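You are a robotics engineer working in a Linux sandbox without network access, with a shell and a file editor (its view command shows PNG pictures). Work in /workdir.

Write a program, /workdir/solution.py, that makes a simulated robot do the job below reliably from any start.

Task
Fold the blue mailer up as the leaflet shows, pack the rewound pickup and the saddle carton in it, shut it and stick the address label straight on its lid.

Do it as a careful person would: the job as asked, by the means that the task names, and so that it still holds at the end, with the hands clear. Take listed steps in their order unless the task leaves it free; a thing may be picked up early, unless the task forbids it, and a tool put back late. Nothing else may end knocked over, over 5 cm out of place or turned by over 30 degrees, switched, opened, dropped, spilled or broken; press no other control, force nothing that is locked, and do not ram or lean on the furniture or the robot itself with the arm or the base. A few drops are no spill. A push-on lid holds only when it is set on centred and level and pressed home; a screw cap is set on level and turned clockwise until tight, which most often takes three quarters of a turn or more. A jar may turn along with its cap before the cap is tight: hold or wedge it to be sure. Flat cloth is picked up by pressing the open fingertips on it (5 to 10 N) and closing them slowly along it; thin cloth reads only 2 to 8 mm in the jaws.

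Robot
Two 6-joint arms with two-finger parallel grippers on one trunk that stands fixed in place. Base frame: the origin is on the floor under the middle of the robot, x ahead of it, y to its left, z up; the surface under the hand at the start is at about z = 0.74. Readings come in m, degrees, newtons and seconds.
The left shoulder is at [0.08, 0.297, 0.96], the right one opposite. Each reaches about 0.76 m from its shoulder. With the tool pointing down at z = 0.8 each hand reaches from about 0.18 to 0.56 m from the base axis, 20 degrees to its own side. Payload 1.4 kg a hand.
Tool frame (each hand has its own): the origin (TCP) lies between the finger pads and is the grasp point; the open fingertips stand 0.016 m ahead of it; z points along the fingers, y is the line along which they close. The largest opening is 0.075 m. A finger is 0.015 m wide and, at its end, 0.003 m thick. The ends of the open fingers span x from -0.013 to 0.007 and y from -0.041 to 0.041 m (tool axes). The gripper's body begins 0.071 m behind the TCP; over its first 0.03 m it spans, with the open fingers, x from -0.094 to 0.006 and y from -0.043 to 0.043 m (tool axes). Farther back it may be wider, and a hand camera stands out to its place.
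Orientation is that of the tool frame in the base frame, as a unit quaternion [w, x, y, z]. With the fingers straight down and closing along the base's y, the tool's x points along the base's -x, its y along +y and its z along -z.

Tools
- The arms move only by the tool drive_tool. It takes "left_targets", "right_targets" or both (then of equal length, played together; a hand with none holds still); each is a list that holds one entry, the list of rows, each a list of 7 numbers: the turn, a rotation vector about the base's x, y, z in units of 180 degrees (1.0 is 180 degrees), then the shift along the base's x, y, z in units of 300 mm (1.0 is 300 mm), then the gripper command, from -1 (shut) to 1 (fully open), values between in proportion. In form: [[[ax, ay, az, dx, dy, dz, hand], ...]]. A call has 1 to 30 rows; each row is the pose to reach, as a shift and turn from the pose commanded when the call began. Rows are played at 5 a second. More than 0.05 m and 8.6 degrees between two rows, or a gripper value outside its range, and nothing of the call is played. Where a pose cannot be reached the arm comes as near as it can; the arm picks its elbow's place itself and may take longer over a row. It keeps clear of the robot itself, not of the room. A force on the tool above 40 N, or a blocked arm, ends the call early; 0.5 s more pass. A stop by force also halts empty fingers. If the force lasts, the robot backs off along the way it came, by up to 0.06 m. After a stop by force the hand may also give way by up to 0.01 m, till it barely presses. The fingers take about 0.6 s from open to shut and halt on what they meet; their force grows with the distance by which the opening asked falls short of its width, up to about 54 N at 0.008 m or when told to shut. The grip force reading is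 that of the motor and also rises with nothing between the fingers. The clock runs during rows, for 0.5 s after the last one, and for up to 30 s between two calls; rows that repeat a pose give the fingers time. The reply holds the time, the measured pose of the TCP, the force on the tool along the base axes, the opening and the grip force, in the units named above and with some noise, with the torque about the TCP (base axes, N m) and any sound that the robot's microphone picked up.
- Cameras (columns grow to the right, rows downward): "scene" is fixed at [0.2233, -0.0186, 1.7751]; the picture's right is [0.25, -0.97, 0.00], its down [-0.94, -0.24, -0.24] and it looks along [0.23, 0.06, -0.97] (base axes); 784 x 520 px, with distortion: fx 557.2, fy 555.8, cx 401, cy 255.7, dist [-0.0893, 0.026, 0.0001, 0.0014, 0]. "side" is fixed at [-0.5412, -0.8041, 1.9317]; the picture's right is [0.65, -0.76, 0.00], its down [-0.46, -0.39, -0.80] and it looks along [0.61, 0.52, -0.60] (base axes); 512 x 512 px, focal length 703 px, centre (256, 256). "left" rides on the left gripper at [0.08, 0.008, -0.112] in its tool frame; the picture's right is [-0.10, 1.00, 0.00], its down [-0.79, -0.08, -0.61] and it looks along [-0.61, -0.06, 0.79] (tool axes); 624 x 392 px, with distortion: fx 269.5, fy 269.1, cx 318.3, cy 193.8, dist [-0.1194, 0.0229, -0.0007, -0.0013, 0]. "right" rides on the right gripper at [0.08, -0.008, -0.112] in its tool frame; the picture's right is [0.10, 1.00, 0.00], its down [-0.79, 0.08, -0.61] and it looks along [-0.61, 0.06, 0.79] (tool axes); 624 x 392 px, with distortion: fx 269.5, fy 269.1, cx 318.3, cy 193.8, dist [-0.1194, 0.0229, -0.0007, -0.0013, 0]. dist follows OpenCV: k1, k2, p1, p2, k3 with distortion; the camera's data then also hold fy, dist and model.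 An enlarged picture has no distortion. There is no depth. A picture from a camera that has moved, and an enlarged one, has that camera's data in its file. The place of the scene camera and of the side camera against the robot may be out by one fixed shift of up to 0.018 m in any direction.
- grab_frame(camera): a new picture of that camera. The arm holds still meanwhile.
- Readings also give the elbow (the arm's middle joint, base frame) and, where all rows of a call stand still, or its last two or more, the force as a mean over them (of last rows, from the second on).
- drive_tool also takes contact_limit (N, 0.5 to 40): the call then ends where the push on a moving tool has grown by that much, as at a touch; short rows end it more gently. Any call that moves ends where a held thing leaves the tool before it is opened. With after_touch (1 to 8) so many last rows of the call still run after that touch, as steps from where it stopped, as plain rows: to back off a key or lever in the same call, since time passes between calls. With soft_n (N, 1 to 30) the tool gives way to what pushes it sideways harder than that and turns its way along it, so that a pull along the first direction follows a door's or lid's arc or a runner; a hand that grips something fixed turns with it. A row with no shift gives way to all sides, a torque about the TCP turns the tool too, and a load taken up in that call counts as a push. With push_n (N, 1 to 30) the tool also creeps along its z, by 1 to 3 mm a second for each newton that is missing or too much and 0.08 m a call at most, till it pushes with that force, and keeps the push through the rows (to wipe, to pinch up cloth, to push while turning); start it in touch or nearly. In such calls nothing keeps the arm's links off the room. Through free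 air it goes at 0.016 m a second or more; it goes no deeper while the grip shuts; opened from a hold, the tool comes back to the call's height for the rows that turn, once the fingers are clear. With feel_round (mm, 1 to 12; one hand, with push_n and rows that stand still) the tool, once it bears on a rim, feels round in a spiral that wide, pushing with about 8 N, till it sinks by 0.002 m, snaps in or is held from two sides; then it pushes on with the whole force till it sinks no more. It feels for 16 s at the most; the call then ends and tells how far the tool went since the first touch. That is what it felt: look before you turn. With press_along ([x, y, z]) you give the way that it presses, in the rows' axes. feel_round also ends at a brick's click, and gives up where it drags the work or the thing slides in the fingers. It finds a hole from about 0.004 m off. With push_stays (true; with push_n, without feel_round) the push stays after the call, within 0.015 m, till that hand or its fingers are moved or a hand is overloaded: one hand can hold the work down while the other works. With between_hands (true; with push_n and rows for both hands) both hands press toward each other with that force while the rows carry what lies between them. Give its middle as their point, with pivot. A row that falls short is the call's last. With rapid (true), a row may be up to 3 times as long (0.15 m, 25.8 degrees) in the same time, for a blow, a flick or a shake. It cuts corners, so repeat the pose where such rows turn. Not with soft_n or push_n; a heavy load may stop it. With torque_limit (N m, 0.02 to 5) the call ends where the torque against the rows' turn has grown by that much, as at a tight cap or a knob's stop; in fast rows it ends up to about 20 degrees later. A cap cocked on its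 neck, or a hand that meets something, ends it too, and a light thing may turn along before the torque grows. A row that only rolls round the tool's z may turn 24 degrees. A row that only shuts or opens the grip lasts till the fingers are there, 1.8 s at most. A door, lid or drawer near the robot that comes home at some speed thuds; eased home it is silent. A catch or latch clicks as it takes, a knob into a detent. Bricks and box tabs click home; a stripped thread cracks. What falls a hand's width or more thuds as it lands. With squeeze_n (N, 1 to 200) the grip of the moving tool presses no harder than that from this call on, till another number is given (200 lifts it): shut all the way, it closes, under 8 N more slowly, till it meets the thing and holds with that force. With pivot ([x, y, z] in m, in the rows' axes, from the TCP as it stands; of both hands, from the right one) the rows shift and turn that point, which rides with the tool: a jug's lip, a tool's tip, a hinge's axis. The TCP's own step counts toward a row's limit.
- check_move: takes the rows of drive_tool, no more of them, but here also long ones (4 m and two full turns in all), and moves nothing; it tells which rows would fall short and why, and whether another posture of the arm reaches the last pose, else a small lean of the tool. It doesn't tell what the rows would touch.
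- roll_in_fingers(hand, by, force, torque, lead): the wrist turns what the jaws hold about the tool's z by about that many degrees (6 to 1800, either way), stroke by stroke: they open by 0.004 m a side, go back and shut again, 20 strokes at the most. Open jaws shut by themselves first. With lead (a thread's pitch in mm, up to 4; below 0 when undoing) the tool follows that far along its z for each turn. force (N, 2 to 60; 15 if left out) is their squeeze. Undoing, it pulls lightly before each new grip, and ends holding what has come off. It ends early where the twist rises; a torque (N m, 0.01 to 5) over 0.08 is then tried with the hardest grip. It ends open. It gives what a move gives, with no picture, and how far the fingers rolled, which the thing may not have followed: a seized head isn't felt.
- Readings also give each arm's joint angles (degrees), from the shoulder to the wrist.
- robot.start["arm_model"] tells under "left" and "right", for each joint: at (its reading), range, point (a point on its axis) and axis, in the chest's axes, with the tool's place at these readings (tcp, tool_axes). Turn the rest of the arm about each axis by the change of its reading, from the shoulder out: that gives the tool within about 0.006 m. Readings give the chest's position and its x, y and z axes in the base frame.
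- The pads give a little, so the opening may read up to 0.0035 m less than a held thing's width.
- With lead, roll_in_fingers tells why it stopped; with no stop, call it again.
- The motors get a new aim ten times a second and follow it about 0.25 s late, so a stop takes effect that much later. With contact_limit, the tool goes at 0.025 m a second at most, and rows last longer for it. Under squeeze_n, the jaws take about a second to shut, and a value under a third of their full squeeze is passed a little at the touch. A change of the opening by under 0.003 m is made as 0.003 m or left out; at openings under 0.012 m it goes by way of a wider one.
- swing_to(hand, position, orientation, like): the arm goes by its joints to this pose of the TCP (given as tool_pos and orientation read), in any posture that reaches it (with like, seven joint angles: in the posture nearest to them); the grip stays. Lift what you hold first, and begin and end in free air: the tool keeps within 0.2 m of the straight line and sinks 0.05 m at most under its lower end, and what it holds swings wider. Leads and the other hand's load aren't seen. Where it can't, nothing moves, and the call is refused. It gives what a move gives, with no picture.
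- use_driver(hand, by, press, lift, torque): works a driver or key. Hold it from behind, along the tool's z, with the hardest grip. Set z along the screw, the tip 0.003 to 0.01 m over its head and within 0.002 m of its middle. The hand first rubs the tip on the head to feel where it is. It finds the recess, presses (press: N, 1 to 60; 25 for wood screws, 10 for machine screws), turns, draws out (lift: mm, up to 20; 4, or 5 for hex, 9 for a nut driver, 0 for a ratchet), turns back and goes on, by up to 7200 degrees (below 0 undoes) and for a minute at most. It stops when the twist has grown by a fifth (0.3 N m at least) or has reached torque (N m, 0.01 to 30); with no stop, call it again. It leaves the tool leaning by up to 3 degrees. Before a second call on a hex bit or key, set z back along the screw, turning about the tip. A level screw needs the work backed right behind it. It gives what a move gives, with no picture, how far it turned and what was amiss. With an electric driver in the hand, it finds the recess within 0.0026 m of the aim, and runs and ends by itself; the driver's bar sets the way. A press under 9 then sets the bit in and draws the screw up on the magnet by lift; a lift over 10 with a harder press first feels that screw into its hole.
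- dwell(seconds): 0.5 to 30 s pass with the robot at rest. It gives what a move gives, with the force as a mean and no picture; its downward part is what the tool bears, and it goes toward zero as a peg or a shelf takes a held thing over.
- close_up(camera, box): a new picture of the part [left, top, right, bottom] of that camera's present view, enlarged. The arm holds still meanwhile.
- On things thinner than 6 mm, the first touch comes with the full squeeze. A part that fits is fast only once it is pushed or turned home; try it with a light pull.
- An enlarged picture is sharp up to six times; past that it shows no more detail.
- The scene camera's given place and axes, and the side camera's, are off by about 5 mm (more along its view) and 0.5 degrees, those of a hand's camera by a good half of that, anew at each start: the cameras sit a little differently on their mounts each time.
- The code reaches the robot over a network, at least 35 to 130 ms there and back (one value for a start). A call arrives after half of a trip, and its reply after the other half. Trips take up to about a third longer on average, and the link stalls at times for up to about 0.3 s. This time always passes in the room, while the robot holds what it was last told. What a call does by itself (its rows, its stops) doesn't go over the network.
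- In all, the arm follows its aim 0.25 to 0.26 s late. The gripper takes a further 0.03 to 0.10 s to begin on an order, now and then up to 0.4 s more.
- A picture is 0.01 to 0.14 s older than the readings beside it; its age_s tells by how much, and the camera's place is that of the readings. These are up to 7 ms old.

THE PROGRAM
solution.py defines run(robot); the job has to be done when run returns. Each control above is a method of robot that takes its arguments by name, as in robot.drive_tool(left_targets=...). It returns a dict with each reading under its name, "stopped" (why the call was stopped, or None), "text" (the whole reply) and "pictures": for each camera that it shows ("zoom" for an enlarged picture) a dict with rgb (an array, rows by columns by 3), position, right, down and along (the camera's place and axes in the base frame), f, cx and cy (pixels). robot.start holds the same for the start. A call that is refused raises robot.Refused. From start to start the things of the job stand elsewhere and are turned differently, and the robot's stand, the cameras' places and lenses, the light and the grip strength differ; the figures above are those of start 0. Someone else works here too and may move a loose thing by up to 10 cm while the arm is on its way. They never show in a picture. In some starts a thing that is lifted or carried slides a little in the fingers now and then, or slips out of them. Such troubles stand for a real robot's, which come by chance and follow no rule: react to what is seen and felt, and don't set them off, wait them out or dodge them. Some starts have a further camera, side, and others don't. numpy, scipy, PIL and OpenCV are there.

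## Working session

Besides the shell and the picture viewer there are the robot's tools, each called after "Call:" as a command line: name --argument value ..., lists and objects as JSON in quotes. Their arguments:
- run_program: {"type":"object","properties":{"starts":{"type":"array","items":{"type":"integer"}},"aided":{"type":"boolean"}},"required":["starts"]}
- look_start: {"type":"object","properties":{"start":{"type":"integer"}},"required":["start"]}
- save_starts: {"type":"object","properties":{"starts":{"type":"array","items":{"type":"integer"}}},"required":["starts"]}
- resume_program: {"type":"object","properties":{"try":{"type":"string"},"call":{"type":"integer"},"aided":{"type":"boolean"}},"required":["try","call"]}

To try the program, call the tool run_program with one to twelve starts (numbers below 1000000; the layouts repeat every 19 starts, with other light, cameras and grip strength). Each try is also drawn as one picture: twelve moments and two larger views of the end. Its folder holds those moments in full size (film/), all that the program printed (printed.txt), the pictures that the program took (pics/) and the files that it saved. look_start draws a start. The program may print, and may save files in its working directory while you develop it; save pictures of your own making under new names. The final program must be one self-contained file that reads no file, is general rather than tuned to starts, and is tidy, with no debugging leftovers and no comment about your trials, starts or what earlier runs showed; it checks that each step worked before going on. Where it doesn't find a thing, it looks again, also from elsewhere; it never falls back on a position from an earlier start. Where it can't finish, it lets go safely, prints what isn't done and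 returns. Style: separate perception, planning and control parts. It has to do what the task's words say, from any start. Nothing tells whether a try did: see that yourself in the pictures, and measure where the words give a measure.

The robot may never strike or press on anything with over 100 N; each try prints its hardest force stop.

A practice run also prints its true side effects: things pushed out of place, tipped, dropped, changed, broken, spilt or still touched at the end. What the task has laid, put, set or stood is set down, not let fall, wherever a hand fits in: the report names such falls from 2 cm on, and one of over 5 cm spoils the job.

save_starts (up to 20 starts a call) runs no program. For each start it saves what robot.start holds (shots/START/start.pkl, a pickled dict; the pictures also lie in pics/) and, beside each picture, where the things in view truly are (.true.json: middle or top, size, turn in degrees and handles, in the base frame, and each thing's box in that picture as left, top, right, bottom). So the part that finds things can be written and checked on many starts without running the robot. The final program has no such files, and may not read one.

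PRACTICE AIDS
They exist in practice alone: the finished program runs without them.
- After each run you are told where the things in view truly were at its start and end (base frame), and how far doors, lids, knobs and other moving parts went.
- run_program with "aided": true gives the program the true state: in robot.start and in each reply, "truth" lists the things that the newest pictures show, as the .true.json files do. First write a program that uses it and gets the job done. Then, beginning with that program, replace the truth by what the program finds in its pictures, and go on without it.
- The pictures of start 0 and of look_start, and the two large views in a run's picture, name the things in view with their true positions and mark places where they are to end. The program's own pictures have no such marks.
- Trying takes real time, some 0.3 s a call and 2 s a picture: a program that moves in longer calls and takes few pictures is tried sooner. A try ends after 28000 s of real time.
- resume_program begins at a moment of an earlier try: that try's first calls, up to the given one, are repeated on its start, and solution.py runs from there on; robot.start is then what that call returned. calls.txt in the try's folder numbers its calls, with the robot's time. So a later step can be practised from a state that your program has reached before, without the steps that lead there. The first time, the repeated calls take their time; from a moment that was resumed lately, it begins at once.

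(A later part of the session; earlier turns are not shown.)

```bash
cd /workdir && cat src/70_job.py | head -520
```

```text
# ======================================================================================
# The job: finding things, moving about, holding and shifting the mailer
# ======================================================================================

CALIBRATION_POSES = [(0, 0, 0, 0, 170), (25, 30, 80, -30, 110), (-20, -30, 70, 30, 120), (30, -25, -20, 0, 100),
                     (-15, 30, -70, 20, 120), (20, 0, -100, -20, 130), (-25, 0, 20, 40, 90), (35, 10, 110, 0, 90)]
LOOKOUTS = ((400, 250, 990), (400, 60, 990))
HAUNTS = {"leaflet": ((660, 0), 220, np.arange(-110, -69, 3)), "feeder": ((450, -330), 220, np.arange(-150, -29, 6))}


class Worker:
    """What all steps share: what is known of the things, and moves through free air."""

    def __init__(self, robot):
        self.rig = Rig(robot)
        self.room = Room()
        self.mailer = Mailer(pose(WORK_AREA))
        self.doubts = dict.fromkeys(PANELS, 1.0)
        self.fast = {}
        self.things = {}
        self.packed = {}
        self.pins = {}

    def note(self, name, frame):
        self.things[name], self.room.blocks[name] = frame, obstacle(name, frame)

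    def outlooks(self):
        """Pictures of the whole table: from above with the arms out of the way, then from each hand."""
        rig = self.rig
        for hand in HANDS:
            self.park(hand, FULL_OPENING)
        yield rig.look("scene")
        for hand in HANDS:
            for x, y, z in LOOKOUTS:
                self.go(hand, natural_pose(rig.arms[hand], (x, -SIDE[hand] * y, z), 20), FULL_OPENING)
                yield rig.look(hand)
                yield rig.look("scene")
            self.park(hand, FULL_OPENING)

    def find(self, name, *haunts):
        """Look for a thing in some regions (middle, reach, yaws), from one place after another."""
        for view in self.outlooks():
            for haunt in haunts:
                frame = find_figure(view, FIGURES[name], *haunt)
                if frame is not None:
                    return frame
        raise Trouble(f"the {name} is not to be seen")

    def survey(self):
        """Find the table's edges and the things on it."""
        self.room = Room(self.room.blocks, *table_edges(next(self.outlooks())))
        for name, haunt in HAUNTS.items():
            self.note(name, self.find(name, haunt))
        for name in ITEMS:
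            self.note(name, self.find(name, ((400, self.room.left_edge - 230), 240, np.arange(0, 180, 8))))

    def calibration_pose(self, hand, pitch, sideways, roll, x, height):
        """A pose from which a hand's camera sees the flat blank, as near to a given attitude as there is room for."""
        arm, s = self.rig.arms[hand], SIDE[hand]
        for share in np.arange(1, 0, -0.1):
            position = np.maximum(self.mailer.point(x, 30, height + 40 * (1 - share)), (340 - 40 * share, -np.inf, 0))
            tip = natural_pose(arm, position, share * pitch, share * sideways * s, share * roll * s)
            q, slack = arm.solve(tip)
            balls = arm.balls(q[None], FULL_OPENING)
            if slack > 4 and self.room.slack(balls, self.mailer)[0] > 12 and (balls[0, :, 2] - BALL_RADII).min() > TABLE + 60:
                return tip
        return None

    def calibrate(self):
        """Look at the flat blank from all round, to learn what the arms' readings and the cameras' data are off by."""
        rig, calibration = self.rig, self.rig.calibration

        def sight(view, reach):
            found = read_blank(view, self.mailer.point(0, 0), reach, yaw_of(self.mailer.frame) + np.arange(-8, 9, 2))
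            calibration.sightings += [(view, found[1])] if found else []
            return found

        self.mailer = Mailer(self.find("blank", ((330, 0), 240, np.arange(-150, -29, 3))))
        for hand in HANDS:
            self.park(hand, FULL_OPENING)
        self.mailer = Mailer((sight(rig.look("scene", self.mailer.point(0, 60), 260), 21) or [self.mailer.frame])[0])
        for hand in HANDS:
            for tip in (self.calibration_pose(hand, *wish) for wish in CALIBRATION_POSES):
                if tip is not None:
                    self.go(hand, tip, FULL_OPENING)
                    view = rig.look(hand)
                    calibration.fingertips[hand] += [(view, *found) for found in open_fingertips(view)]
                    sight(view, 45)
            self.park(hand, FULL_OPENING)
        if min(sum(view.hand == hand for view, _ in calibration.sightings) for hand in HANDS) < 4:
            raise Setback("the blank was not seen often enough")
        self.mailer = Mailer(calibration.solve(self.mailer.frame))

    def fit(self, view, mailer):
        """Take the mailer as a picture has it; gives whether it was made out near a guess."""
        solid = np.concatenate([view.arms] + [spheres_in(name, mailer.frame @ berth) for name, berth in self.packed.items()])
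        doubts = {name: max(doubt, 2 + 3 * (mailer.angles[name] > 8)) for name, doubt in self.doubts.items()}
        fast = self.fast | ({} if mailer.angles["base"] else {"base": 0})
        guess = mailer.moved(flat_pose(*mailer.frame[:2, 3], yaw_of(mailer.frame), TABLE)).folded(fast)
        sight = see_mailer(view, guess, solid, doubts | dict.fromkeys(fast, 1e-6))
        if sight.good:
            self.mailer = sight.levelled(self.rig.tip(view.hand)[:3, 3] if view.hand else mailer.point(0, 0)).folded(fast)
            self.doubts = sight.doubts
        return sight.good

    def observe(self, camera):
        rig = self.rig
        return self.fit(rig.look(camera) if camera in HANDS else rig.look(camera, self.mailer.point(0, 20, 40), 230), self.mailer)

    def check(self, hand, shift=np.inf):
        """Make sure that the mailer is as it is believed to be, by a hand's camera or else from above."""
        was = self.mailer.frame
        if not self.observe(hand) and not self.observe("scene"):
            raise Setback("the mailer is not as expected")
        if np.linalg.norm((self.mailer.frame - was)[:2, 3]) + 1.5 * np.linalg.norm(turn_between(was, self.mailer.frame)) > shift:
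            raise Setback("the mailer has moved")

    def locate(self):
        """Find the mailer wherever it is, with its loose creases more and more in doubt."""
        for looks, view in enumerate(self.outlooks()):
            self.doubts = {name: max(doubt, min(5 + 5 * looks, 12)) for name, doubt in self.doubts.items()}
            frame = search_figure(view, card_figure(self.mailer), self.mailer.point(0, 0), 180, yaw_of(self.mailer.frame) + np.arange(-60, 61, 4))[0]
            view = view if view.hand else self.rig.look("scene", apply(frame, (0, 20, 40)), 230)
            if self.fit(view, self.mailer) or self.fit(view, self.mailer.moved(frame)):
                return
        raise Trouble("the mailer cannot be made out")

    def go(self, hand, goal, opening):
        rig = self.rig
        for _ in range(3):
            self.come_free(hand)
            rig.settle(hand)
            start = rig.tip(hand), rig.grip[hand]
            if rig.follow(hand, plan_route(rig.arms[hand], self.room, self.mailer, start, (goal, opening), rig.claims(OTHER[hand]))):
                return
        raise Setback(f"the {hand} arm does not get through")

    def draw_back(self, hand, distances, enough):
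        """Move a hand back or up by the least of some distances that gives it enough room, or else the most room."""
        rig, arm = self.rig, self.rig.arms[hand]
        tip = rig.tip(hand)
        poses = np.array([pose(away * unit(up * Z - tip[:3, 2])) @ tip for away in distances for up in (1, 0, 4)])
        q, reach = arm.solve(poses)
        slack = np.where(reach > 2, self.room.slack(arm.balls(q, rig.grip[hand]), self.mailer, others=rig.claims(OTHER[hand])), -99)
        if slack.max() > -1:
            rig.follow(hand, [Stop(poses[np.argmax(np.minimum(slack, enough))], self.mailer, rig.grip[hand], speed=70)])

    def come_free(self, hand):
        """Draw the fingers back if they may be touching the card."""
        if self.room.slack(self.rig.balls(hand), self.mailer)[0] < -1:
            self.draw_back(hand, (20, 40, 60), 4)

    def let_go(self):
        """Take both hands off the mailer and up, without trusting what is believed of it."""
        for hand in HANDS:
            self.unpin(hand)
            if self.rig.tip(hand)[2, 3] < self.mailer.top() + 40:
                self.draw_back(hand, (130, 100, 70, 40), 0)

    def park(self, hand, opening=0.0):
        self.unpin(hand)
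        goal = natural_pose(self.rig.arms[hand], (300, -SIDE[hand] * 430, 1000), 14)
        if np.linalg.norm((goal - self.rig.tip(hand))[:3, 3]) > 30:
            self.go(hand, goal, opening)

    def unpin(self, hand):
        if hand in self.pins:
            self.rig.follow(hand, self.pins.pop(hand)[1:])


class Handler(Worker):
    """Carries out the ways of doing a step, with the other hand holding the mailer."""

    def make_room(self, hand, stops):
        """Take the other hand away if it is near these stops."""
        if OTHER[hand] not in self.pins and gaps(swept(self.rig.arms[hand], stops[::2]), self.rig.claims(OTHER[hand])).min() < 35:
            self.park(OTHER[hand])

    def pinning(self, hand):
        """The spheres of the other arm if it holds the card down."""
        return self.rig.claims(OTHER[hand]) if OTHER[hand] in self.pins else None

    def still_helps(self, way, stops):
        """Whether the other hand presses the card down well enough for a way's stops where it is."""
        rig, hand = self.rig, OTHER[way.hand]
        old, arm, room = self.pins.get(hand, [None])[0], rig.arms[way.hand], self.room
        return (old and any(np.linalg.norm(old.mailer.point(x, y) - old.pose[:3, 3]) < 12 for x, y, _ in way.spots)
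                and all(room.slack(rig.balls(hand), stop.mailer, old.touch)[0] > -3 for stop in stops[::2])
                and plan_stroke(arm, room, stops) + 1 > plan_stroke(arm, room, stops, rig.claims(hand)))

    def help_with(self, way):
        """Have the other hand hold the mailer as a way needs it, or go out of the way."""
        hand, stops = OTHER[way.hand], sum(way.strokes(self.mailer), [])
        if not way.spots and not way.holds:
            self.park(hand)
        elif not self.still_helps(way, in_place(stops)):
            help_ = best_help(self.rig.arms, self.room.lenient(), way, stops)[1]
            if help_ is None:
                raise Setback("no way to hold the mailer")
            for either in HANDS:
                self.unpin(either)
            self.pin(hand, help_) if way.spots else self.hold(help_)

    def pin(self, hand, pin):
        self.approach(hand, [Stop(pose(15 * Z) @ pin.pose, self.mailer)])
        pin = pin.at(self.mailer.frame)
        self.rig.follow(hand, [Stop(pin.pose, self.mailer, 0, -Z, speed=30), pin])
        self.pins[hand] = [pin, Stop(pin.pose, self.mailer, speed=40), Stop(pose(15 * Z) @ pin.pose, self.mailer)]

    def hold(self, way):
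        """Have a hand do a way's strokes but for leaving the card."""
        self.approach(way.hand, sum(self.choose([way])[1], []))
        take, there, back = self.choose([way])[1]
        self.take_up(way.hand, take)
        self.play(way.hand, there, hold=3)
        self.pins[way.hand] = (take + there)[-1:] + back

    def choose(self, ways, others=None):
        """The best of some ways and its strokes."""
        cost, way, strokes = best_way(self.rig.arms, self.room.lenient(), self.mailer, ways, others)
        if way is None:
            raise Setback("no way to reach the card")
        return way, strokes

    def way_for(self, *steps):
        """The way to do the first of some steps, after sliding the mailer to a better place if need be."""
        for attempt in range(5):
            cost, way, _ = best_way(self.rig.arms, self.room, self.mailer, steps[0](self.mailer), helped=True)
            if cost < 7 + 2 * attempt or attempt == 4:
                break
            goal = place_for(self.rig.arms, self.room, self.mailer, steps)
            slide = None if goal is None or np.allclose(goal, self.mailer.frame) else self.carrying(holding_ways(self.mailer), goal)
            if slide is None:
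                break
            self.perform(slide)
        if way is None:
            raise Setback("no place for the mailer where the card can be reached")
        return way

    def carrying(self, ways, goal):
        """The best of some grips, with the mailer slid to a place or as near to it as one grip allows."""
        for share in (1, 0.75, 0.5, 0.3) if goal is not None else ():
            part_way = blend(self.mailer.frame, goal, share)
            way = best_way(self.rig.arms, self.room, self.mailer, [carried(way, part_way) for way in ways])[1]
            if way:
                return way
        return None

    def approach(self, hand, stops):
        """Bring a hand to the first of some stops and look at the mailer from there."""
        self.unpin(hand)
        self.make_room(hand, stops)
        self.go(hand, stops[0].pose, stops[0].opening)
        self.check(hand, 24)

    def take_up(self, hand, stops):
        """Play the stops that take up the card; make sure that it is between the fingers, or else that it did not block them."""
        was = self.mailer
        self.play(hand, stops, hold=4)
        if self.rig.opening(hand) < 1 if grips(stops) else np.linalg.norm((self.rig.tip(hand) - stops[-1].pose)[:3, 3]) > 12:
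            self.play(hand, stops[::-1])
            self.expect(was)
            raise Setback("the fingers missed the card")

    def play(self, hand, stops, hold=1):
        if stops:
            self.rig.follow(hand, stops, hold)
            self.expect(stops[-1].mailer)

    def push(self, hand, stops, holding):
        self.rig.push(hand, stops, holding)
        self.expect(stops[-1].mailer)

    def expect(self, mailer):
        self.doubts |= {name: 12.0 for name in PANELS if abs(mailer.angles[name] - self.mailer.angles[name]) > 4}
        self.mailer = mailer

    def loosen(self, panel):
        """Pry up a panel that is too near the table for a finger to get under it."""
        for _ in range(3):
            if self.mailer.rise(panel) < (12 if panel.endswith("inner") else 5):
                self.perform(self.choose(pry_ways(self.mailer, panel))[0])

    def perform(self, way, seconds=0, finish=None):
        """Take up the card, bend it, hold it so for a while or finish it off, and leave it."""
        hand, other = way.hand, OTHER[way.hand]
        if way.lifts:
            self.loosen(way.lifts)
        slides = not np.allclose(way.strokes(self.mailer)[-1][-1].mailer.frame, self.mailer.frame)
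        self.unpin(hand)
        self.help_with(way)
        self.approach(hand, sum(self.choose([way], None if slides else self.pinning(hand))[1], []))
        take, there, back = self.choose([way], None if slides else self.pinning(hand))[1]
        self.take_up(hand, take)
        if slides:
            self.park(other)
        holding = self.pins[other][0] if way.pushes and way.holds else None
        self.push(hand, there, holding) if way.pushes else self.play(hand, there)
        if grips(take) and self.rig.opening(hand) < 1:
            raise Setback("the card slipped out of the fingers")
        if seconds:
            self.rig.wait(seconds)
        if finish:
            finish(hand, there[-1])
        if holding:
            self.rig.follow(other, [holding], hold=0)
        self.play(hand, back)
        self.check(hand)

    def achieve(self, aim, done, step, tries=4):
        """Do a step until its aim is reached; after a setback, take stock first."""
        for _ in range(tries):
            if done():
                return
            try:
                step()
            except Setback as setback:
                print(f"Trying again to {aim}: {setback}.")
                self.let_go()
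                self.locate()
        if not done():
            raise Trouble(f"could not {aim}")


# ======================================================================================
# The job: folding, packing and labelling
# ======================================================================================

class Packer(Handler):
    """Picks up the things that are to be packed and sets them down."""

    def spot(self, name, camera, reach=30, yaws=np.arange(-24, 25, 8)):
        """Look for a thing round where it was, and take it as this camera has it; gives whether it was seen."""
        was = self.things[name]
        frame = find_figure(self.rig.look(camera), FIGURES[name], was[:3, 3], reach, yaw_of(was) + yaws)
        if frame is not None:
            self.note(name, frame)
        return frame is not None

    def search(self, name):
        """Find a thing that is not where it was."""
        self.note(name, self.find(name, *((self.things[name][:3, 3], reach, np.arange(0, 180, 8)) for reach in (130, 400))))
        self.stow(name)

    def stow(self, name):
        """Count a thing as packed if it lies within the box's walls."""
        berth = inverse(self.mailer.frame) @ self.things[name]
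        if self.fast and (np.abs(apply(berth, box_corners(SIZES[name]))[:, :2]) < (HALF_WIDTH + 4, HALF_DEPTH + 8)).all():
            self.packed[name] = berth
            del self.room.blocks[name]

    def picks(self, name):
        """The ways in which a thing can be picked up where it lies, once the mailer is out of the way."""
        elsewhere = self.mailer.moved(pose((2000, 0, TABLE)))
        return [way for way in pick_ways(name, self.things[name]) if best_way(self.rig.arms, self.room, elsewhere, [way])[1]]

    def holds(self, hand, name):
        return abs(self.rig.opening(hand) + 1 - SIZES[name][1]) < 3.5

    def fetch(self, way):
        """Grip a thing where the hand's camera sees it and lift it; gives its pose in the hand."""
        hand, (name, was, pitch, roll, _) = way.hand, way.details
        above = way.strokes(self.mailer)[0][0]
        self.park(OTHER[hand])
        self.unpin(hand)
        self.go(hand, above.pose, above.opening)
        if self.spot(name, hand) and np.linalg.norm((self.things[name] - was)[:3, 3]) < 15:
            take, lift, _ = pick_stroke(self.mailer, name, self.things[name], pitch, roll)
            self.play(hand, take, hold=4)
            self.play(hand, lift)
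            if self.holds(hand, name):
                return inverse(take[-1].pose) @ self.things[name]
            self.play(hand, take[::-1])
        self.search(name)
        raise Setback(f"the {name} was not where it had been")

    def transfer(self, way):
        """Take a thing to its place."""
        hand, arm, name = way.hand, self.rig.arms[way.hand], way.details[0]
        in_hand, (_, (_, *there), back) = self.fetch(way), way.strokes(self.mailer)
        del self.room.blocks[name]
        arm.load = apply(in_hand, box_corners(np.maximum(np.subtract(SIZES[name], 18), 0), (0, 0, 12))[::2])
        self.go(hand, there[0].pose, there[0].opening)
        arm.load = NO_LOAD
        if not back[0].apart and self.observe(hand):
            there, back = ([stop.at(self.mailer.frame) for stop in stops] for stops in (there, back))
        self.play(hand, there)
        arrived = self.holds(hand, name)
        self.play(hand, back[:1], hold=3)
        self.play(hand, back[1:])
        placed = back[0].pose @ in_hand
        self.note(name, flat_pose(*placed[:2, 3], yaw_of(placed), TABLE))
        if not arrived:
            self.search(name)
            raise Setback(f"the {name} slipped out of the fingers")
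        self.stow(name)

    def better_places(self, name):
        """Places to set a thing aside, if it lies where the work will be."""
        now = max(FAR_ENOUGH - distance_from_work(self.mailer, self.things[name]), 0) / 12
        return [place for place in parking_places(self.rig.arms["left"], self.room, self.mailer, name) if place[1] < now - 2.5]

    def clear_table(self):
        for name in sorted(ITEMS, key=lambda name: distance_from_work(self.mailer, self.things[name])):
            self.achieve(f"set the {name} aside", lambda: not self.better_places(name),
                         lambda: self.transfer(self.choose(transfer_ways(self.picks(name), self.better_places(name)[:40:2]))[0]))

    def pack(self):
        def step(name):
            picks = self.picks(name)
            return lambda mailer: transfer_ways(picks, berths(mailer, name))

        for name in ITEMS:
            self.achieve(f"pack the {name}", lambda: name in self.packed,
                         lambda: self.transfer(self.way_for(*(step(name) for name in ITEMS if name not in self.packed))), 5)


class Job(Packer):
    """The steps of the leaflet."""

    labelled = False

    def get_ready(self):
        self.survey()
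        self.achieve("calibrate", lambda: self.rig.arms["left"].zero_error.any(), self.calibrate, 3)
        self.survey()

    def fold(self, name, least, steps, seconds, tries=3):
        """Bend a crease, in the first of some steps' ways, until it rests at an angle."""
        self.achieve(f"fold the {name}", lambda: self.mailer.angles[name] > least, lambda: self.perform(self.way_for(*steps), seconds), tries)

    def settled(self, *names):
        """Take some creases to stay as they are, since from now on they are hard to see."""
        self.fast |= {name: self.mailer.angles[name] for name in names}

    def raise_walls(self):
        self.fold("back", 32, (raise_ways, lay_ways), 8, 5)
        self.achieve("raise the front wall", lambda: self.mailer.angles["front"] > 28 and self.mailer.angles["base"] < 10, self.lay_down, 5)
        self.fold("front", 72, (front_ways, overfold_ways), 15)
        self.fold("back", 70, (overfold_ways,), 15)

    def lay_down(self):
        if self.mailer.angles["base"] < 10:
            self.perform(self.way_for(tip_ways))
        ways = lay_ways(self.mailer)
        goal = place_for(self.rig.arms, self.room, ways[0].strokes(self.mailer)[-1][-1].mailer, [front_ways, overfold_ways])
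        self.perform(self.carrying(ways, goal) or self.choose(ways)[0])

    def fold_ears(self):
        for side, wall in itertools.product(HANDS, ("back", "front")):
            self.fold(f"{side} {wall} ear", 72, (functools.partial(ear_ways, wall=wall, side=side),), 4)
        self.settled(*EARS["front"], *EARS["back"])

    def roll_sides(self):
        for side in HANDS:
            self.achieve(f"latch the {side} wall", lambda: f"{side} inner" in self.fast, functools.partial(self.roll_side, side))
        self.fast |= {"front": 89.5, "back": 91}

    def roll_side(self, side):
        steps = [functools.partial(ways, side=side) for ways in (stand_ways, roll_ways)]
        if self.mailer.angles[f"{side} outer"] < 25:
            self.perform(self.way_for(*steps), 4)
        self.perform(self.way_for(steps[1]), finish=functools.partial(self.latch, side))

    def latch(self, side, hand, pinch):
        """Pinch a rolled wall so that its tab lies over the slot; then lightly, and slide down it to drag the tab in."""
        def at(down, opening, force=0.0):
            return Stop(pose(-down * Z) @ pinch.pose, self.mailer, opening, -force * Z, speed=30)

        rig, clicks = self.rig, self.rig.clicks
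        for squeeze in (11, 9, 14):
            rig.follow(hand, [at(0, 0)], 5)
            rig.follow(hand, [at(0, 15)], 3)
            rig.follow(hand, [at(0, 0)], 8, squeeze_n=squeeze)
            for force in LATCH_FORCES:
                rig.follow(hand, [at(force / 2.5, 0, force)], 2)
                if rig.clicks > clicks or pinch.pose[2, 3] - rig.tip(hand)[2, 3] > 10:
                    break
            rig.follow(hand, [at(14, 0), at(14, 15), at(0, 15)], squeeze_n=200)
            if rig.clicks > clicks:
                self.fast |= dict.fromkeys(side_parts(side), 90)
                return

    def fold_flaps(self):
        self.fold("tuck", 54, (tuck_ways,), 5)
        self.settled("tuck")
        for side in HANDS:
            self.fold(f"{side} wing", 80, (functools.partial(wing_ways, side=side),), 4)
            self.settled(f"{side} wing")

    def is_shut(self):
        return self.mailer.angles["lid"] > 83

    def look_with(self, ways, others=None):
        """Take a picture from the best of some outlooks and fit the mailer to it; gives the picture."""
        way, ((stop,), _, _) = self.choose(ways, others)
        if others is None:
            self.make_room(way.hand, [stop])
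        self.go(way.hand, stop.pose, 0)
        view = self.rig.look(way.hand)
        self.fit(view, self.mailer)
        return view

    def inspect_lid(self):
        """Look along the lid's hinge, since a lid that is ajar stands out from there; gives the picture."""
        self.fast.pop("lid", None)
        self.doubts["lid"] = 12.0
        view = self.look_with([Way(hand, hand == "right", look_stroke, (0, 0, 40), (SIDE[hand], 0, 1)) for hand in HANDS])
        if self.is_shut():
            self.settled("lid")
        return view

    def shut_lid(self):
        def step():
            if self.mailer.angles["lid"] < 66 and not self.labelled:
                peels = self.peels()
                way = self.way_for(shut_ways, lambda mailer: stick_ways(mailer, peels))
                self.perform(way, 15, lambda *_: self.fast.update(tuck=90))
            else:
                self.perform(self.choose(press_ways(self.mailer, [(0, -30, 0)]))[0])
```

```bash
cd /workdir && sed -n 255,332p src/55_strokes.py; sed -n 520,600p src/70_job.py
```

```text
    there = [stop(*row) for row in ((33, 10, 36, 58, 0, 0.5, 1), (21, 22, 42, 60, 0, 1, 1), (13, 40, 45, 60, 0, 2, 0.5),
                                    (13, 62, 48, 60, 0, 2, 0), (13, 78, 50, 60, 0, 2, -0.5), (13, 90, 52, 60, 0, 2, -1))]
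    back = [stop(13, 70, 40, 60, speed=60), stop(13, 48, 30, 60, gap=12, speed=60)]
    back[-1].mailer = back[-1].mailer.folded({outer: 50, top: 10, inner: 20})
    return take, there, back


def roll_stroke(mailer, side, sign):
    """Back a side flap's outer wall with one finger, curl the flap over the ears with the other, and pinch it home."""
    stop = functools.partial(flap_stop, mailer.folded({wall: max(mailer.angles[wall], 86) for wall in EARS}), side, sign)
    take = [stop("inner", 13, 0, 0, 60, gap=12), stop("inner", 13, 0, 0, 60)]
    lift = [stop("inner", 13, 64, 42, 60, 12, 1.5, -0.5), stop("inner", 13, 80, 48, 60, 34, 2, -1)]
    curl = [stop("outer", *row) for row in ((37, 90, 50, 60, 40, 2.5, -1), (37, 90, 67, 48, 44, 2.5, -2), (37, 90, 85, 32, 46, 2.5, -2),
                                            (37, 90, 104, 16, 46, 2, -3), (35, 90, 122, 0, 42, 0, -3), (28, 90, 145, 0, 31, -1, -3),
                                            (27, 90, 165, 0, 20, 0, 2), (27, 90, 180, 0, 10, 0, 2))]
    curl[-1].peak = -LATCH_FORCES[-2] * Z
    leave = [stop("outer", 25, 90, 180, 0, 22, gap=6.5) for _ in range(2)]
    leave[1].poses = pose(62 * Z) @ leave[1].poses
    return take, lift + curl, leave


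def brace_stroke(mailer, side, lean, swing):
    """Lay the slanting edges of the open fingers on both ears of one side and press them down, which stands the walls upright."""
    s = SIDE[side]
    axes = mailer.frame[:3, :3] @ turn(Z, swing) @ turn(Y, s * lean) @ turn(Z, 90 - 90 * s) @ DOWN

    def stop(share, force, up=0.0, speed=30):
        state = mailer.folded({wall: mailer.angles[wall] + share * (91 - mailer.angles[wall]) for wall in EARS})
        front, back = (apply(state.panel_frames()[f"{side} {wall} ear"], (s * 116, w * 98.3, CARD / 2)) for wall, w in zip(EARS, (-1, 1)))
        opening = np.clip((back - front) @ mailer.direction(0, 1) - 8, 0, FULL_OPENING)
        return Stop(pose((front + back) / 2 + up * Z + axes @ (15, 0, 9), axes), state, opening, -force * Z,
                    ignore=[f"{side} {wall} ear" for wall in EARS], speed=speed)

    return [stop(0, 0, 18), stop(0, 3)], [stop(0, 7), stop(0.5, 9), stop(1, 12)], [stop(1, 0, 4), stop(1, 0, 25, 60)]


def tuck_stroke(mailer, along):
    """Push the tuck over while the other hand holds the lid."""
    def push(angle, load=1.0, gap=0.0, reach=40):
        return push_stop(mailer.folded({"tuck": angle}), "tuck", (along, LID_END + reach), load * mailer.torque("tuck", angle) / reach,
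                         gap, touch=("lid",), flank=3.0, speed=55)

    now, rest = mailer.angles["tuck"], mailer.sprung_back({"tuck": TUCK_FOLD}, held=True).angles["tuck"]
    there = [push(angle) for angle in np.linspace(12, TUCK_FOLD, 8) if angle > now + 4]
    return [push(now, 0, 13), push(now, 0)], there, [push(98, 0.6), push(80, 0.3), push(rest, 0), push(rest, 0, 14)]


def wing_stroke(mailer, side):
    """Push a wing of the upright lid right round, low down so that the lid gives little."""
    wing = f"{side} wing"

    def push(angle, load=0.0, gap=0.0, lid=0.0):
        state = mailer.folded({wing: angle, "lid": mailer.angles["lid"] + lid})
        return push_stop(state, wing, (SIDE[side] * 109, 155), load * mailer.torque(wing, angle) / 37, gap, touch=("lid",), flank=2.0, speed=55)

    now = mailer.angles[wing]
    course = ((22, 1, 5), (45, 1, 8), (70, 1, 5), (95, 1, 0), (118, 1, -3), (138, 1, -4), (155, 1, -5))
    there = [push(angle, load, 0, lid) for angle, load, lid in course if angle > now + 5]
    return [push(now, 0, 13), push(now)], there, [push(132, 0.5), push(108, 0.1), push(88, 0, 3), push(88, 0, 14)]


def shut_stroke(mailer, leaning, slant, sign):
    """Wedge lid and tuck between the fingers, lower them until the tuck is behind the front wall, and press the lid home.

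    The tuck is bent no further than it must be, since its spring is what keeps the lid shut."""
    def stop(lid, lean, depth, opening, press=0.0, down=0.0, gap=0.0):
        frame = mailer.folded({"lid": lid}).panel_frames()["lid"]
        behind, across = apply(frame, (0, LID_END - depth, -gap)), mailer.direction(0, -cos(leaning * lean), -sin(leaning * lean))
        _, along, inside = apply(inverse(frame), behind + opening * across) - (0, LID_END, CARD)
        tuck = np.clip(np.degrees(np.arctan2(inside, along)), min(mailer.angles["tuck"], 90), 180) if inside > 0 else 90
        back = turn(across, slant) @ np.cross(across, mailer.direction(1, 0))
        axes = np.c_[np.cross(back, sign * across), sign * across, -back]
        return Stop(pose(behind + across * opening / 2 + 6 * abs(sin(slant)) * back, axes), mailer.folded({"lid": lid, "tuck": tuck}),
                    opening, press * frame[:3, 2] - down * Z, ("lid", "tuck", "front"), speed=32, toward=frame[:3, 2])

    now = mailer.angles["lid"]
    take = [stop(now, now / 2, *row) for row in ((-44, 48, 0, 0, 11), (-16, 48, 0, 0, 11), (4, 47, 0, 2, 10), (14, 42, 0, 3, 5), (25, 37, 0, 3.5))]
    lower = [stop(*row) for row in ((14, 6, 27, 36, 2, 3), (28, 14, 30, 35, 3, 2), (42, 22, 32, 35, 3, 1), (56, 29, 34, 34, 3), (68, 34, 35, 34, 3), (76, 36, 35, 35, 3))
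                self.perform(self.choose(press_ways(self.mailer, [(0, -30, 0)]))[0])
            self.inspect_lid()

        self.achieve("shut the lid", lambda: "lid" in self.fast, step)

    def label_on_feeder(self):
        return self.things["feeder"] @ pose(LABEL_ON_FEEDER)

    def peels(self):
        """The ways in which the label can be peeled off the feeder."""
        return [way for way in peel_ways(self.label_on_feeder()) if best_way(self.rig.arms, self.room, self.mailer, [way])[1]]

    def peel(self, grip):
        above = peel_stroke(self.mailer, self.label_on_feeder(), grip)[0][0]
        self.park("left")
        self.go("right", above.pose, above.opening)
        amiss = read_label(self.rig.look("right"), self.label_on_feeder())
        if amiss is None:
            self.note("feeder", self.find("feeder", HAUNTS["feeder"]))
            raise Setback("the label was not where it had been")
        self.note("feeder", self.label_on_feeder() @ amiss @ inverse(pose(LABEL_ON_FEEDER)))
        take, there, back = peel_stroke(self.mailer, self.label_on_feeder(), grip)
        self.play("right", take, hold=4)
        self.play("right", there + back)
        if read_label(self.rig.look("right"), self.label_on_feeder()) is not None:
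            raise Setback("the label did not come off the feeder")

    def label_in_hand(self, way):
        """How the label is off its expected place in the right hand's fingers, as the left hand's camera sees it."""
        as_right_has_it, hanging = self.mailer, hanging_label(way.details[0][0] + LABEL_DROOP, LABEL_HOVER)
        others = swept(self.rig.arms["right"], sum(way.strokes(self.mailer), []))
        view = self.look_with([Way("left", 0, look_stroke, (10, 10, 100), hanging[:3, 2] + Z / 2)], others)
        amiss, self.mailer = read_label(view, self.mailer.frame @ hanging), as_right_has_it
        return np.eye(4) if amiss is None else amiss

    def stick_label(self):
        peels = self.peels()
        way = self.way_for(lambda mailer: stick_ways(mailer, peels))
        self.peel(*way.details)
        self.approach("right", way.strokes(self.mailer)[0])
        self.play("right", way.strokes(self.mailer)[0][:1])
        take, there, back = self.choose([Way("right", 0, stick_stroke, *way.details, self.label_in_hand(way))])[1]
        self.play("right", take + there)
        self.labelled, self.pins["right"] = True, there[-1:] + back
        self.pin("left", best_help(self.rig.arms, self.room, way, there[-1:] + back)[1])
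        self.unpin("right")

    def label(self):
        self.achieve("stick the label on", lambda: self.labelled, self.stick_label)
        rows = [(LABEL_ON_LID[0], y, opening) for opening in (0, 38) for y in np.linspace(35, -33, 6)]
        self.perform(self.choose(press_ways(self.mailer, rows))[0])

    def finish(self):
        """See that the lid stays shut and that the label is on it, and take the hands clear."""
        amiss = read_label(self.inspect_lid(), self.mailer.frame @ pose(LABEL_ON_LID))
        self.shut_lid()
        for hand in HANDS:
            self.park(hand)
        if amiss is None or abs(yaw_of(amiss)) > 6:
            raise Trouble("the label is not straight on the lid")


def run(robot):
    job = Job(robot)
    steps = {"find the things": job.get_ready, "clear the table": job.clear_table, "raise the front and back walls": job.raise_walls,
             "fold the ears in": job.fold_ears, "roll the side walls over": job.roll_sides, "pack": job.pack,
             "fold the tuck and the wings": job.fold_flaps, "shut the lid": job.shut_lid, "stick the label on": job.label,
             "check the parcel": job.finish}
    try:
        for name, step in list(steps.items()):
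            step()
            del steps[name]
        print("The mailer is packed, shut and labelled.")
    except (Trouble, robot.Refused) as trouble:
        print(f"Stopped: {trouble}. Not done: {'; '.join(steps)}.")
        job.let_go()
```

```bash
cd /workdir && cat src/60_control.py; diff -r /tmp/src_0225/55_strokes.py src/55_strokes.py | head -150
```

```text
# ======================================================================================
# Control
# ======================================================================================

HARDEST_PUSH = 8.5


class Rig:
    """Drives the arms along true fingertip poses and takes calibrated pictures."""

    def __init__(self, robot):
        self.robot = robot
        self.reply = start = robot.start
        self.arms = {hand: Arm(hand, start["arm_model"][hand], start["chest position"]) for hand in HANDS}
        self.calibration = Calibration(self.arms)
        self.lenses = {name: View(picture) for name, picture in start["pictures"].items()}
        self.mounts = {hand: inverse(self.read_tip(hand)) @ self.lenses[hand].given for hand in HANDS}
        self.command = {hand: self.read_tip(hand) for hand in HANDS}
        self.grip = dict.fromkeys(HANDS, FULL_OPENING)
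        self.unsure = set()
        self.clicks = 0

    def read_tip(self, hand):
        w, x, y, z = self.reply[f"{hand}_orientation"]
        axes = Rotation.from_quat([x, y, z, w]).as_matrix()
        return pose(1000 * np.array(self.reply[f"{hand}_tool_pos"]), axes) @ TIP_IN_TOOL

    def motor(self, hand):
        return np.radians(np.array(self.reply[f"{hand}_joint angles"])[REAL_JOINTS])

    def tip(self, hand):
        """Where the fingertips truly are."""
        arm = self.arms[hand]
        return arm.forward(arm.true_joints(arm.solve(self.read_tip(hand))[0]))

    def opening(self, hand):
        return 1000 * self.reply[f"{hand}_opening"]

    def force(self, hand):
        return np.array(self.reply[f"{hand}_wrist_force"])

    def balls(self, hand):
        return self.arms[hand].balls(self.arms[hand].solve(self.tip(hand))[0][None], self.opening(hand))

    def claims(self, hand):
        """The spheres that the other arm has to keep clear of: where this one is, and where it is told to be."""
        arm = self.arms[hand]
        return np.concatenate([self.balls(hand), arm.balls(arm.solve(self.command[hand])[0][None], self.opening(hand))])

    def commanded(self, hand, stop):
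        """The pose to command so that the fingertips truly come to a stop's pose and press with its force."""
        arm = self.arms[hand]
        q, slack = arm.solve(stop.pose)
        if slack < -12:
            raise Trouble(f"a pose is out of the {hand} arm's reach")
        return arm.forward(arm.aim(q, stop.force))

    def follow(self, hand, stops, hold=1, **options):
        """Move a hand through some stops and keep it at the last for some rows; gives False if the robot cut the move short."""
        poses = np.array([self.command[hand]] + [self.commanded(hand, stop) for stop in stops])
        grips = np.array([self.grip[hand]] + [stop.opening for stop in stops])
        steps = np.array([stop.speed for stop in stops]) / 5
        durations = [np.linalg.norm(np.diff(poses[:, :3, 3], axis=0), axis=1) / np.minimum(steps, 42),
                     np.linalg.norm(turn_between(poses[:-1], poses[1:]), axis=1) / np.minimum(steps * 0.6, 7.5),
                     np.abs(np.diff(grips)) / (2 * steps)]
        clock = np.r_[0, np.cumsum(1e-6 + np.max(durations, 0))]
        times = np.r_[np.linspace(0, clock[-1], int(np.ceil(clock[-1])) + 1)[1:], [clock[-1]] * hold]
        places = np.interp(times, clock, np.arange(len(clock)))
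        legs = np.minimum(places.astype(int), len(stops) - 1)
        rows = [(blend(*poses[leg:leg + 2], place - leg), grip) for leg, place, grip in zip(legs, places, np.interp(times, clock, grips))]
        nudges = 0
        while rows:
            played, why = self.send(hand, rows[:30], **options)
            rows = rows[played:]
            if "out of reach" in why and nudges < 6:
                nudges, away = nudges + 1, self.arms[hand].mirror * Y if "other arm" in why else X
                rows = [(pose((3 + nudges) * max(1 - i / 10, 0) * away) @ tip, grip) for i, (tip, grip) in enumerate(rows)]
            elif why and "left the tool" not in why:
                return False
            if why:
                rows = self.lead_in(hand, *rows[0]) + rows[1:]
        return True

    def push(self, hand, stops, holding=None):
        """Follow stops that press on the card; where the fingers lag, press harder until they get there.

        If the other hand holds the card at a stop, it takes up the push, and the stops go along as far as it gives."""
        def given(stop):
            return self.tip(other) @ inverse(held) @ stop.pose if holding else stop.pose

        arm, other, more = self.arms[hand], OTHER[hand], 0.0
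        held = self.tip(other)
        for stop in stops:
            way, q = unit(stop.force if stop.toward is None else stop.toward), arm.solve(stop.pose)[0]
            give, planned = (arm.forward(q + arm.lead(q, way)) - stop.pose)[:3, 3] @ way, stop.force @ way
            for _ in range(4):
                more = np.clip(more, -planned, HARDEST_PUSH - planned)
                if holding:
                    self.follow(other, [Stop(holding.pose, stop.mailer, 0, holding.force - stop.force * (1, 1, 0), speed=150)], hold=0)
                self.follow(hand, [Stop(given(stop), stop.mailer, stop.opening, stop.force + more * way, speed=stop.speed)], hold=0)
                lag, hardest = (given(stop) - self.tip(hand))[:3, 3] @ way, planned + more > HARDEST_PUSH - 0.1
                more += 0.9 * lag / give
                if lag < 3 or hardest:
                    break

    def lead_in(self, hand, tip, grip):
        """Rows from the present command to another that is near."""
        return [(blend(self.command[hand], tip, share), grip) for share in (0.25, 0.5, 0.75, 1)]

    def send(self, hand, rows, **options):
        """Play (pose, opening) rows; gives how many were played and, if not all, why."""
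        before = self.command[hand]
        start, tools = before @ inverse(TIP_IN_TOOL), np.array([tip for tip, _ in rows]) @ inverse(TIP_IN_TOOL)
        targets = np.c_[turn_between(start, tools) / 180, (tools - start)[:, :3, 3] / 300, [2 * grip / FULL_OPENING - 1 for _, grip in rows]]
        self.reply = self.robot.drive_tool(**{f"{hand}_targets": [targets.tolist()]}, **options)
        self.clicks += "click" in self.reply["text"]
        short = re.search(r"out of reach.*?row (\d+)(.*?)(?:short by ([\d.]+) m|$)", self.reply["text"], re.M)
        why = self.reply["stopped"] or (short[0] if short else "")
        row = re.search(r"row (\d+)", why)
        last = min(int(row[1]), len(rows)) - 1 if row else len(rows) - 1
        self.command[hand], self.grip[hand] = rows[last]
        if self.reply["stopped"]:
            self.take_readings(renew=OTHER[hand] if "left the tool" in why else None)
        elif short:
            before = rows[last - 1][0] if last else before
            step = np.linalg.norm((self.command[hand] - before)[:3, 3]) + 1e-6
            self.command[hand] = blend(self.command[hand], before, min(1000 * float(short[3] or 0) / step, 1))
            self.unsure.add(hand)
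        return last + (not why), why

    def take_readings(self, renew):
        """After a stop both arms are told to stay where they are; one of them may have its push renewed."""
        pushing, self.command = self.command, {hand: self.read_tip(hand) for hand in HANDS}
        self.unsure = set(HANDS)
        if renew and np.linalg.norm((pushing[renew] - self.command[renew])[:3, 3]) > 8:
            self.send(renew, self.lead_in(renew, pushing[renew], self.grip[renew]))

    def settle(self, hand):
        """After a stop or a row that fell short it is not known just where a hand is told to be; in free air, tell it anew."""
        if hand in self.unsure:
            tip = self.read_tip(hand)
            with contextlib.suppress(self.robot.Refused):
                self.reply = self.robot.swing_to(hand=hand, position=self.reply[f"{hand}_tool_pos"], like=self.reply[f"{hand}_joint angles"],
                                                 orientation=self.reply[f"{hand}_orientation"])
            self.command[hand] = tip
            self.unsure.remove(hand)

    def wait(self, seconds):
        self.reply = self.robot.dwell(seconds=seconds)

    def look(self, camera, around=None, radius=None):
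        """A picture, enlarged to a ball round a point if one is given."""
        if around is None:
            self.reply = self.reply | self.robot.grab_frame(camera=camera)
            return self.placed(View(self.reply["pictures"][camera]), camera)
        lens = self.lenses[camera]
        frame = self.camera_frame(camera)
        half = radius * lens.focal[0] / np.linalg.norm(around - frame[:3, 3]) * lens.size / lens.size[1]
        half = np.clip(half, lens.size / 12, lens.size / 2 - 1)
        middle = np.clip(lens.project(around, frame), half, lens.size - half)
        self.reply = self.reply | self.robot.close_up(camera=camera, box=[int(v) for v in (*middle - half, *middle + half)])
        return self.placed(View(self.reply["pictures"]["zoom"]), camera)

    def camera_frame(self, camera):
        mount = small_motion(self.calibration.mounts.get(camera, np.zeros(6)))
        return (self.tip(camera) @ self.mounts[camera] if camera in HANDS else self.lenses[camera].given) @ mount

    def placed(self, view, camera):
        if camera in HANDS:
            arm = self.arms[camera]
            view.hand, view.mount = camera, self.mounts[camera]
            view.motor = arm.solve(self.read_tip(camera))[0]
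            view.sag = arm.sag(view.motor)
        view.frame = self.camera_frame(camera)
        view.arms = np.concatenate([np.c_[self.balls(hand)[0], BALL_RADII] for hand in HANDS])
        return view


15c15,16
< PIN_FORCE = 22.0
---
> TUCK_FOLD = 120.0
> PIN_FORCE, DRAG = 22.0, 1.2
17c18
< LABEL_FREE, LABEL_DROOP = 71.0, 4.0
---
> LABEL_FREE, LABEL_DROOP, LABEL_HOVER = 71.0, 4.0, 30.0
18a20
> CAMERA, SIGHT = np.array([80.0, 0, -128]), unit((-0.35, 0, 0.94))
75c77
<                 ("table", *shares), speed=speed)
---
>                 ("table", *shares), speed=speed, toward=frame[:3, 2])
262c264
<     stop = functools.partial(flap_stop, mailer, side, sign)
---
>     stop = functools.partial(flap_stop, mailer.folded({wall: max(mailer.angles[wall], 86) for wall in EARS}), side, sign)
290,291c292,293
<     """Push the tuck over while the other hand holds the lid; not too far, since its spring is what keeps the lid shut."""
<     def push(angle, load=1.0, gap=0.0, reach=39):
---
>     """Push the tuck over while the other hand holds the lid."""
>     def push(angle, load=1.0, gap=0.0, reach=40):
295,297c297,299
<     now, rest = mailer.angles["tuck"], mailer.sprung_back({"tuck": 124}, held=True).angles["tuck"]
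<     there = [push(angle) for angle in (15, 32, 50, 68, 86, 105, 124) if angle > now + 4]
<     return [push(now, 0, 13), push(now, 0)], there, [push(105, 0.6), push(86, 0.3), push(rest, 0), push(rest, 0, 14)]
---
>     now, rest = mailer.angles["tuck"], mailer.sprung_back({"tuck": TUCK_FOLD}, held=True).angles["tuck"]
>     there = [push(angle) for angle in np.linspace(12, TUCK_FOLD, 8) if angle > now + 4]
>     return [push(now, 0, 13), push(now, 0)], there, [push(98, 0.6), push(80, 0.3), push(rest, 0), push(rest, 0, 14)]
315c317,319
<     """Wedge lid and tuck between the fingers, lower them until the tuck is behind the front wall, and press the lid home."""
---
>     """Wedge lid and tuck between the fingers, lower them until the tuck is behind the front wall, and press the lid home.
> 
>     The tuck is bent no further than it must be, since its spring is what keeps the lid shut."""
327,328c331,332
<     take = [stop(now, now / 2, *row) for row in ((-36, 47, 0, 0, 6), (-10, 47, 0, 1, 5), (12, 45, 0, 2, 3), (28, 41, 0, 3))]
<     lower = [stop(*row) for row in ((14, 6, 31, 40, 2, 3.5), (28, 14, 33, 39, 3, 2.5), (42, 22, 34, 38, 3, 1), (56, 29, 35, 37, 3), (68, 34, 35, 36, 3), (76, 36, 35, 36, 3))
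---
>     take = [stop(now, now / 2, *row) for row in ((-44, 48, 0, 0, 11), (-16, 48, 0, 0, 11), (4, 47, 0, 2, 10), (14, 42, 0, 3, 5), (25, 37, 0, 3.5))]
>     lower = [stop(*row) for row in ((14, 6, 27, 36, 2, 3), (28, 14, 30, 35, 3, 2), (42, 22, 32, 35, 3, 1), (56, 29, 34, 34, 3), (68, 34, 35, 34, 3), (76, 36, 35, 35, 3))
356c360
<     return [Way(side, abs(slant) / 10, pry_stroke, panel, edge, shares, slope, slant, sign, spots=spots)
---
>     return [Way(side, abs(slant) / 10, pry_stroke, panel, edge, shares, slope, slant, sign, spots=spots, pushes=True)
410c414,415
<     return [Way(hand, along / 60, tuck_stroke, SIDE[hand] * along, holds=lid_hold_ways(mailer, OTHER[hand]), pushes=True) for hand in HANDS for along in (10, 35)]
---
>     return [Way(hand, along / 60, tuck_stroke, SIDE[hand] * along, holds=lid_hold_ways(mailer, OTHER[hand]), pushes=True)
>             for hand in HANDS for along in (-10, 10, 35)]
416c421
<     return [Way(hand, abs(slant - 56) / 40, edge_hold_stroke, "lid", max(mailer.angles["lid"], 0), (s * 59, 155), 70, -s * slant, sign, 3)
---
>     return [Way(hand, abs(slant - 56) / 40, edge_hold_stroke, "lid", max(mailer.angles["lid"], 0), (s * 59, 155), 70, -s * slant, sign, 5)
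433c438
<     leave = [Stop(held.pose @ pose(-away * Z), held.mailer, 18, touch=held.touch, ignore=held.ignore) for away in (0, 20, 45)]
---
>     leave = [held] + [Stop(held.pose @ pose(-away * Z), held.mailer, 18, touch=held.touch, ignore=held.ignore) for away in (0, 20, 45)]
452c457
<     """Stops that slide the mailer to another place while the hand holds it as at this stop."""
---
>     """Stops that slide the mailer to another place, against its drag, while the hand holds it as at this stop."""
455c460,463
<     return [stop.at(blend(start, goal, (i + 1) / count)) for i in range(count)]
---
>     stops = [stop.at(blend(start, goal, (i + 1) / count)) for i in range(count)]
>     for before, after in zip([stop] + stops, stops):
>         after.force += DRAG * unit((after.pose - before.pose)[:3, 3])
>     return stops
515,517c523,525
< def hanging_label(grip, up):
<     """The pose, in the mailer's frame, of the held label with its far end some way above where that is to be stuck."""
<     return pose(np.add(LABEL_ON_LID, (0, 40, up)), turn(X, -grip[0] - LABEL_DROOP)) @ pose(-40 * Y)
---
> def hanging_label(slope, up):
>     """The pose, in the mailer's frame, of the label at a slope with its far end some way above where that is to be stuck."""
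>     return pose(np.add(LABEL_ON_LID, (0, 40, up)), turn(X, -slope)) @ pose(-40 * Y)
523c531
<     Amiss is how the label hangs off its expected place, in the mailer's frame."""
---
>     Amiss is how the label is off its expected place in the fingers."""
525,526c533,535
<         chord = LABEL_FREE * (1 - 0.1 * np.radians(hanging - slope) ** 2)
<         return label_stop(mailer, mailer.frame @ inverse(amiss) @ pose(LABEL_ON_LID), grip, (0, 40, up) - chord * turn(X, -slope) @ Y, *more)
---
>         chord, label = LABEL_FREE * (1 - 0.1 * np.radians(hanging - slope) ** 2), hanging_label(slope, up)
>         flat = mailer.frame @ label @ inverse(label @ amiss) @ pose(LABEL_ON_LID)
>         return label_stop(mailer, flat, grip, (0, 40, up) - chord * turn(X, -slope) @ Y, *more)
530c539,545
<     return [stop(hanging, up=30), stop(hanging, up=6)], there, [stop(12, 8, away) for away in (0, 14, 28, 50)]
---
>     return [stop(hanging, up=LABEL_HOVER), stop(hanging, up=6)], there, [stop(12, 8, away) for away in (0, 14, 28, 50)]
> 
> 
> def look_stroke(mailer, target, side):
>     """The hand's camera looks at a point of the mailer, at best from a given side."""
>     axes, askew = mailer.frame[:3, :3] @ ATTITUDES, np.degrees(np.arccos(-ATTITUDES @ SIGHT @ unit(side)))
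>     return [Stop(pose(mailer.point(*target) - axes @ (CAMERA + 245 * SIGHT), axes), mailer, cost=askew ** 2 / 100)], [], []
```

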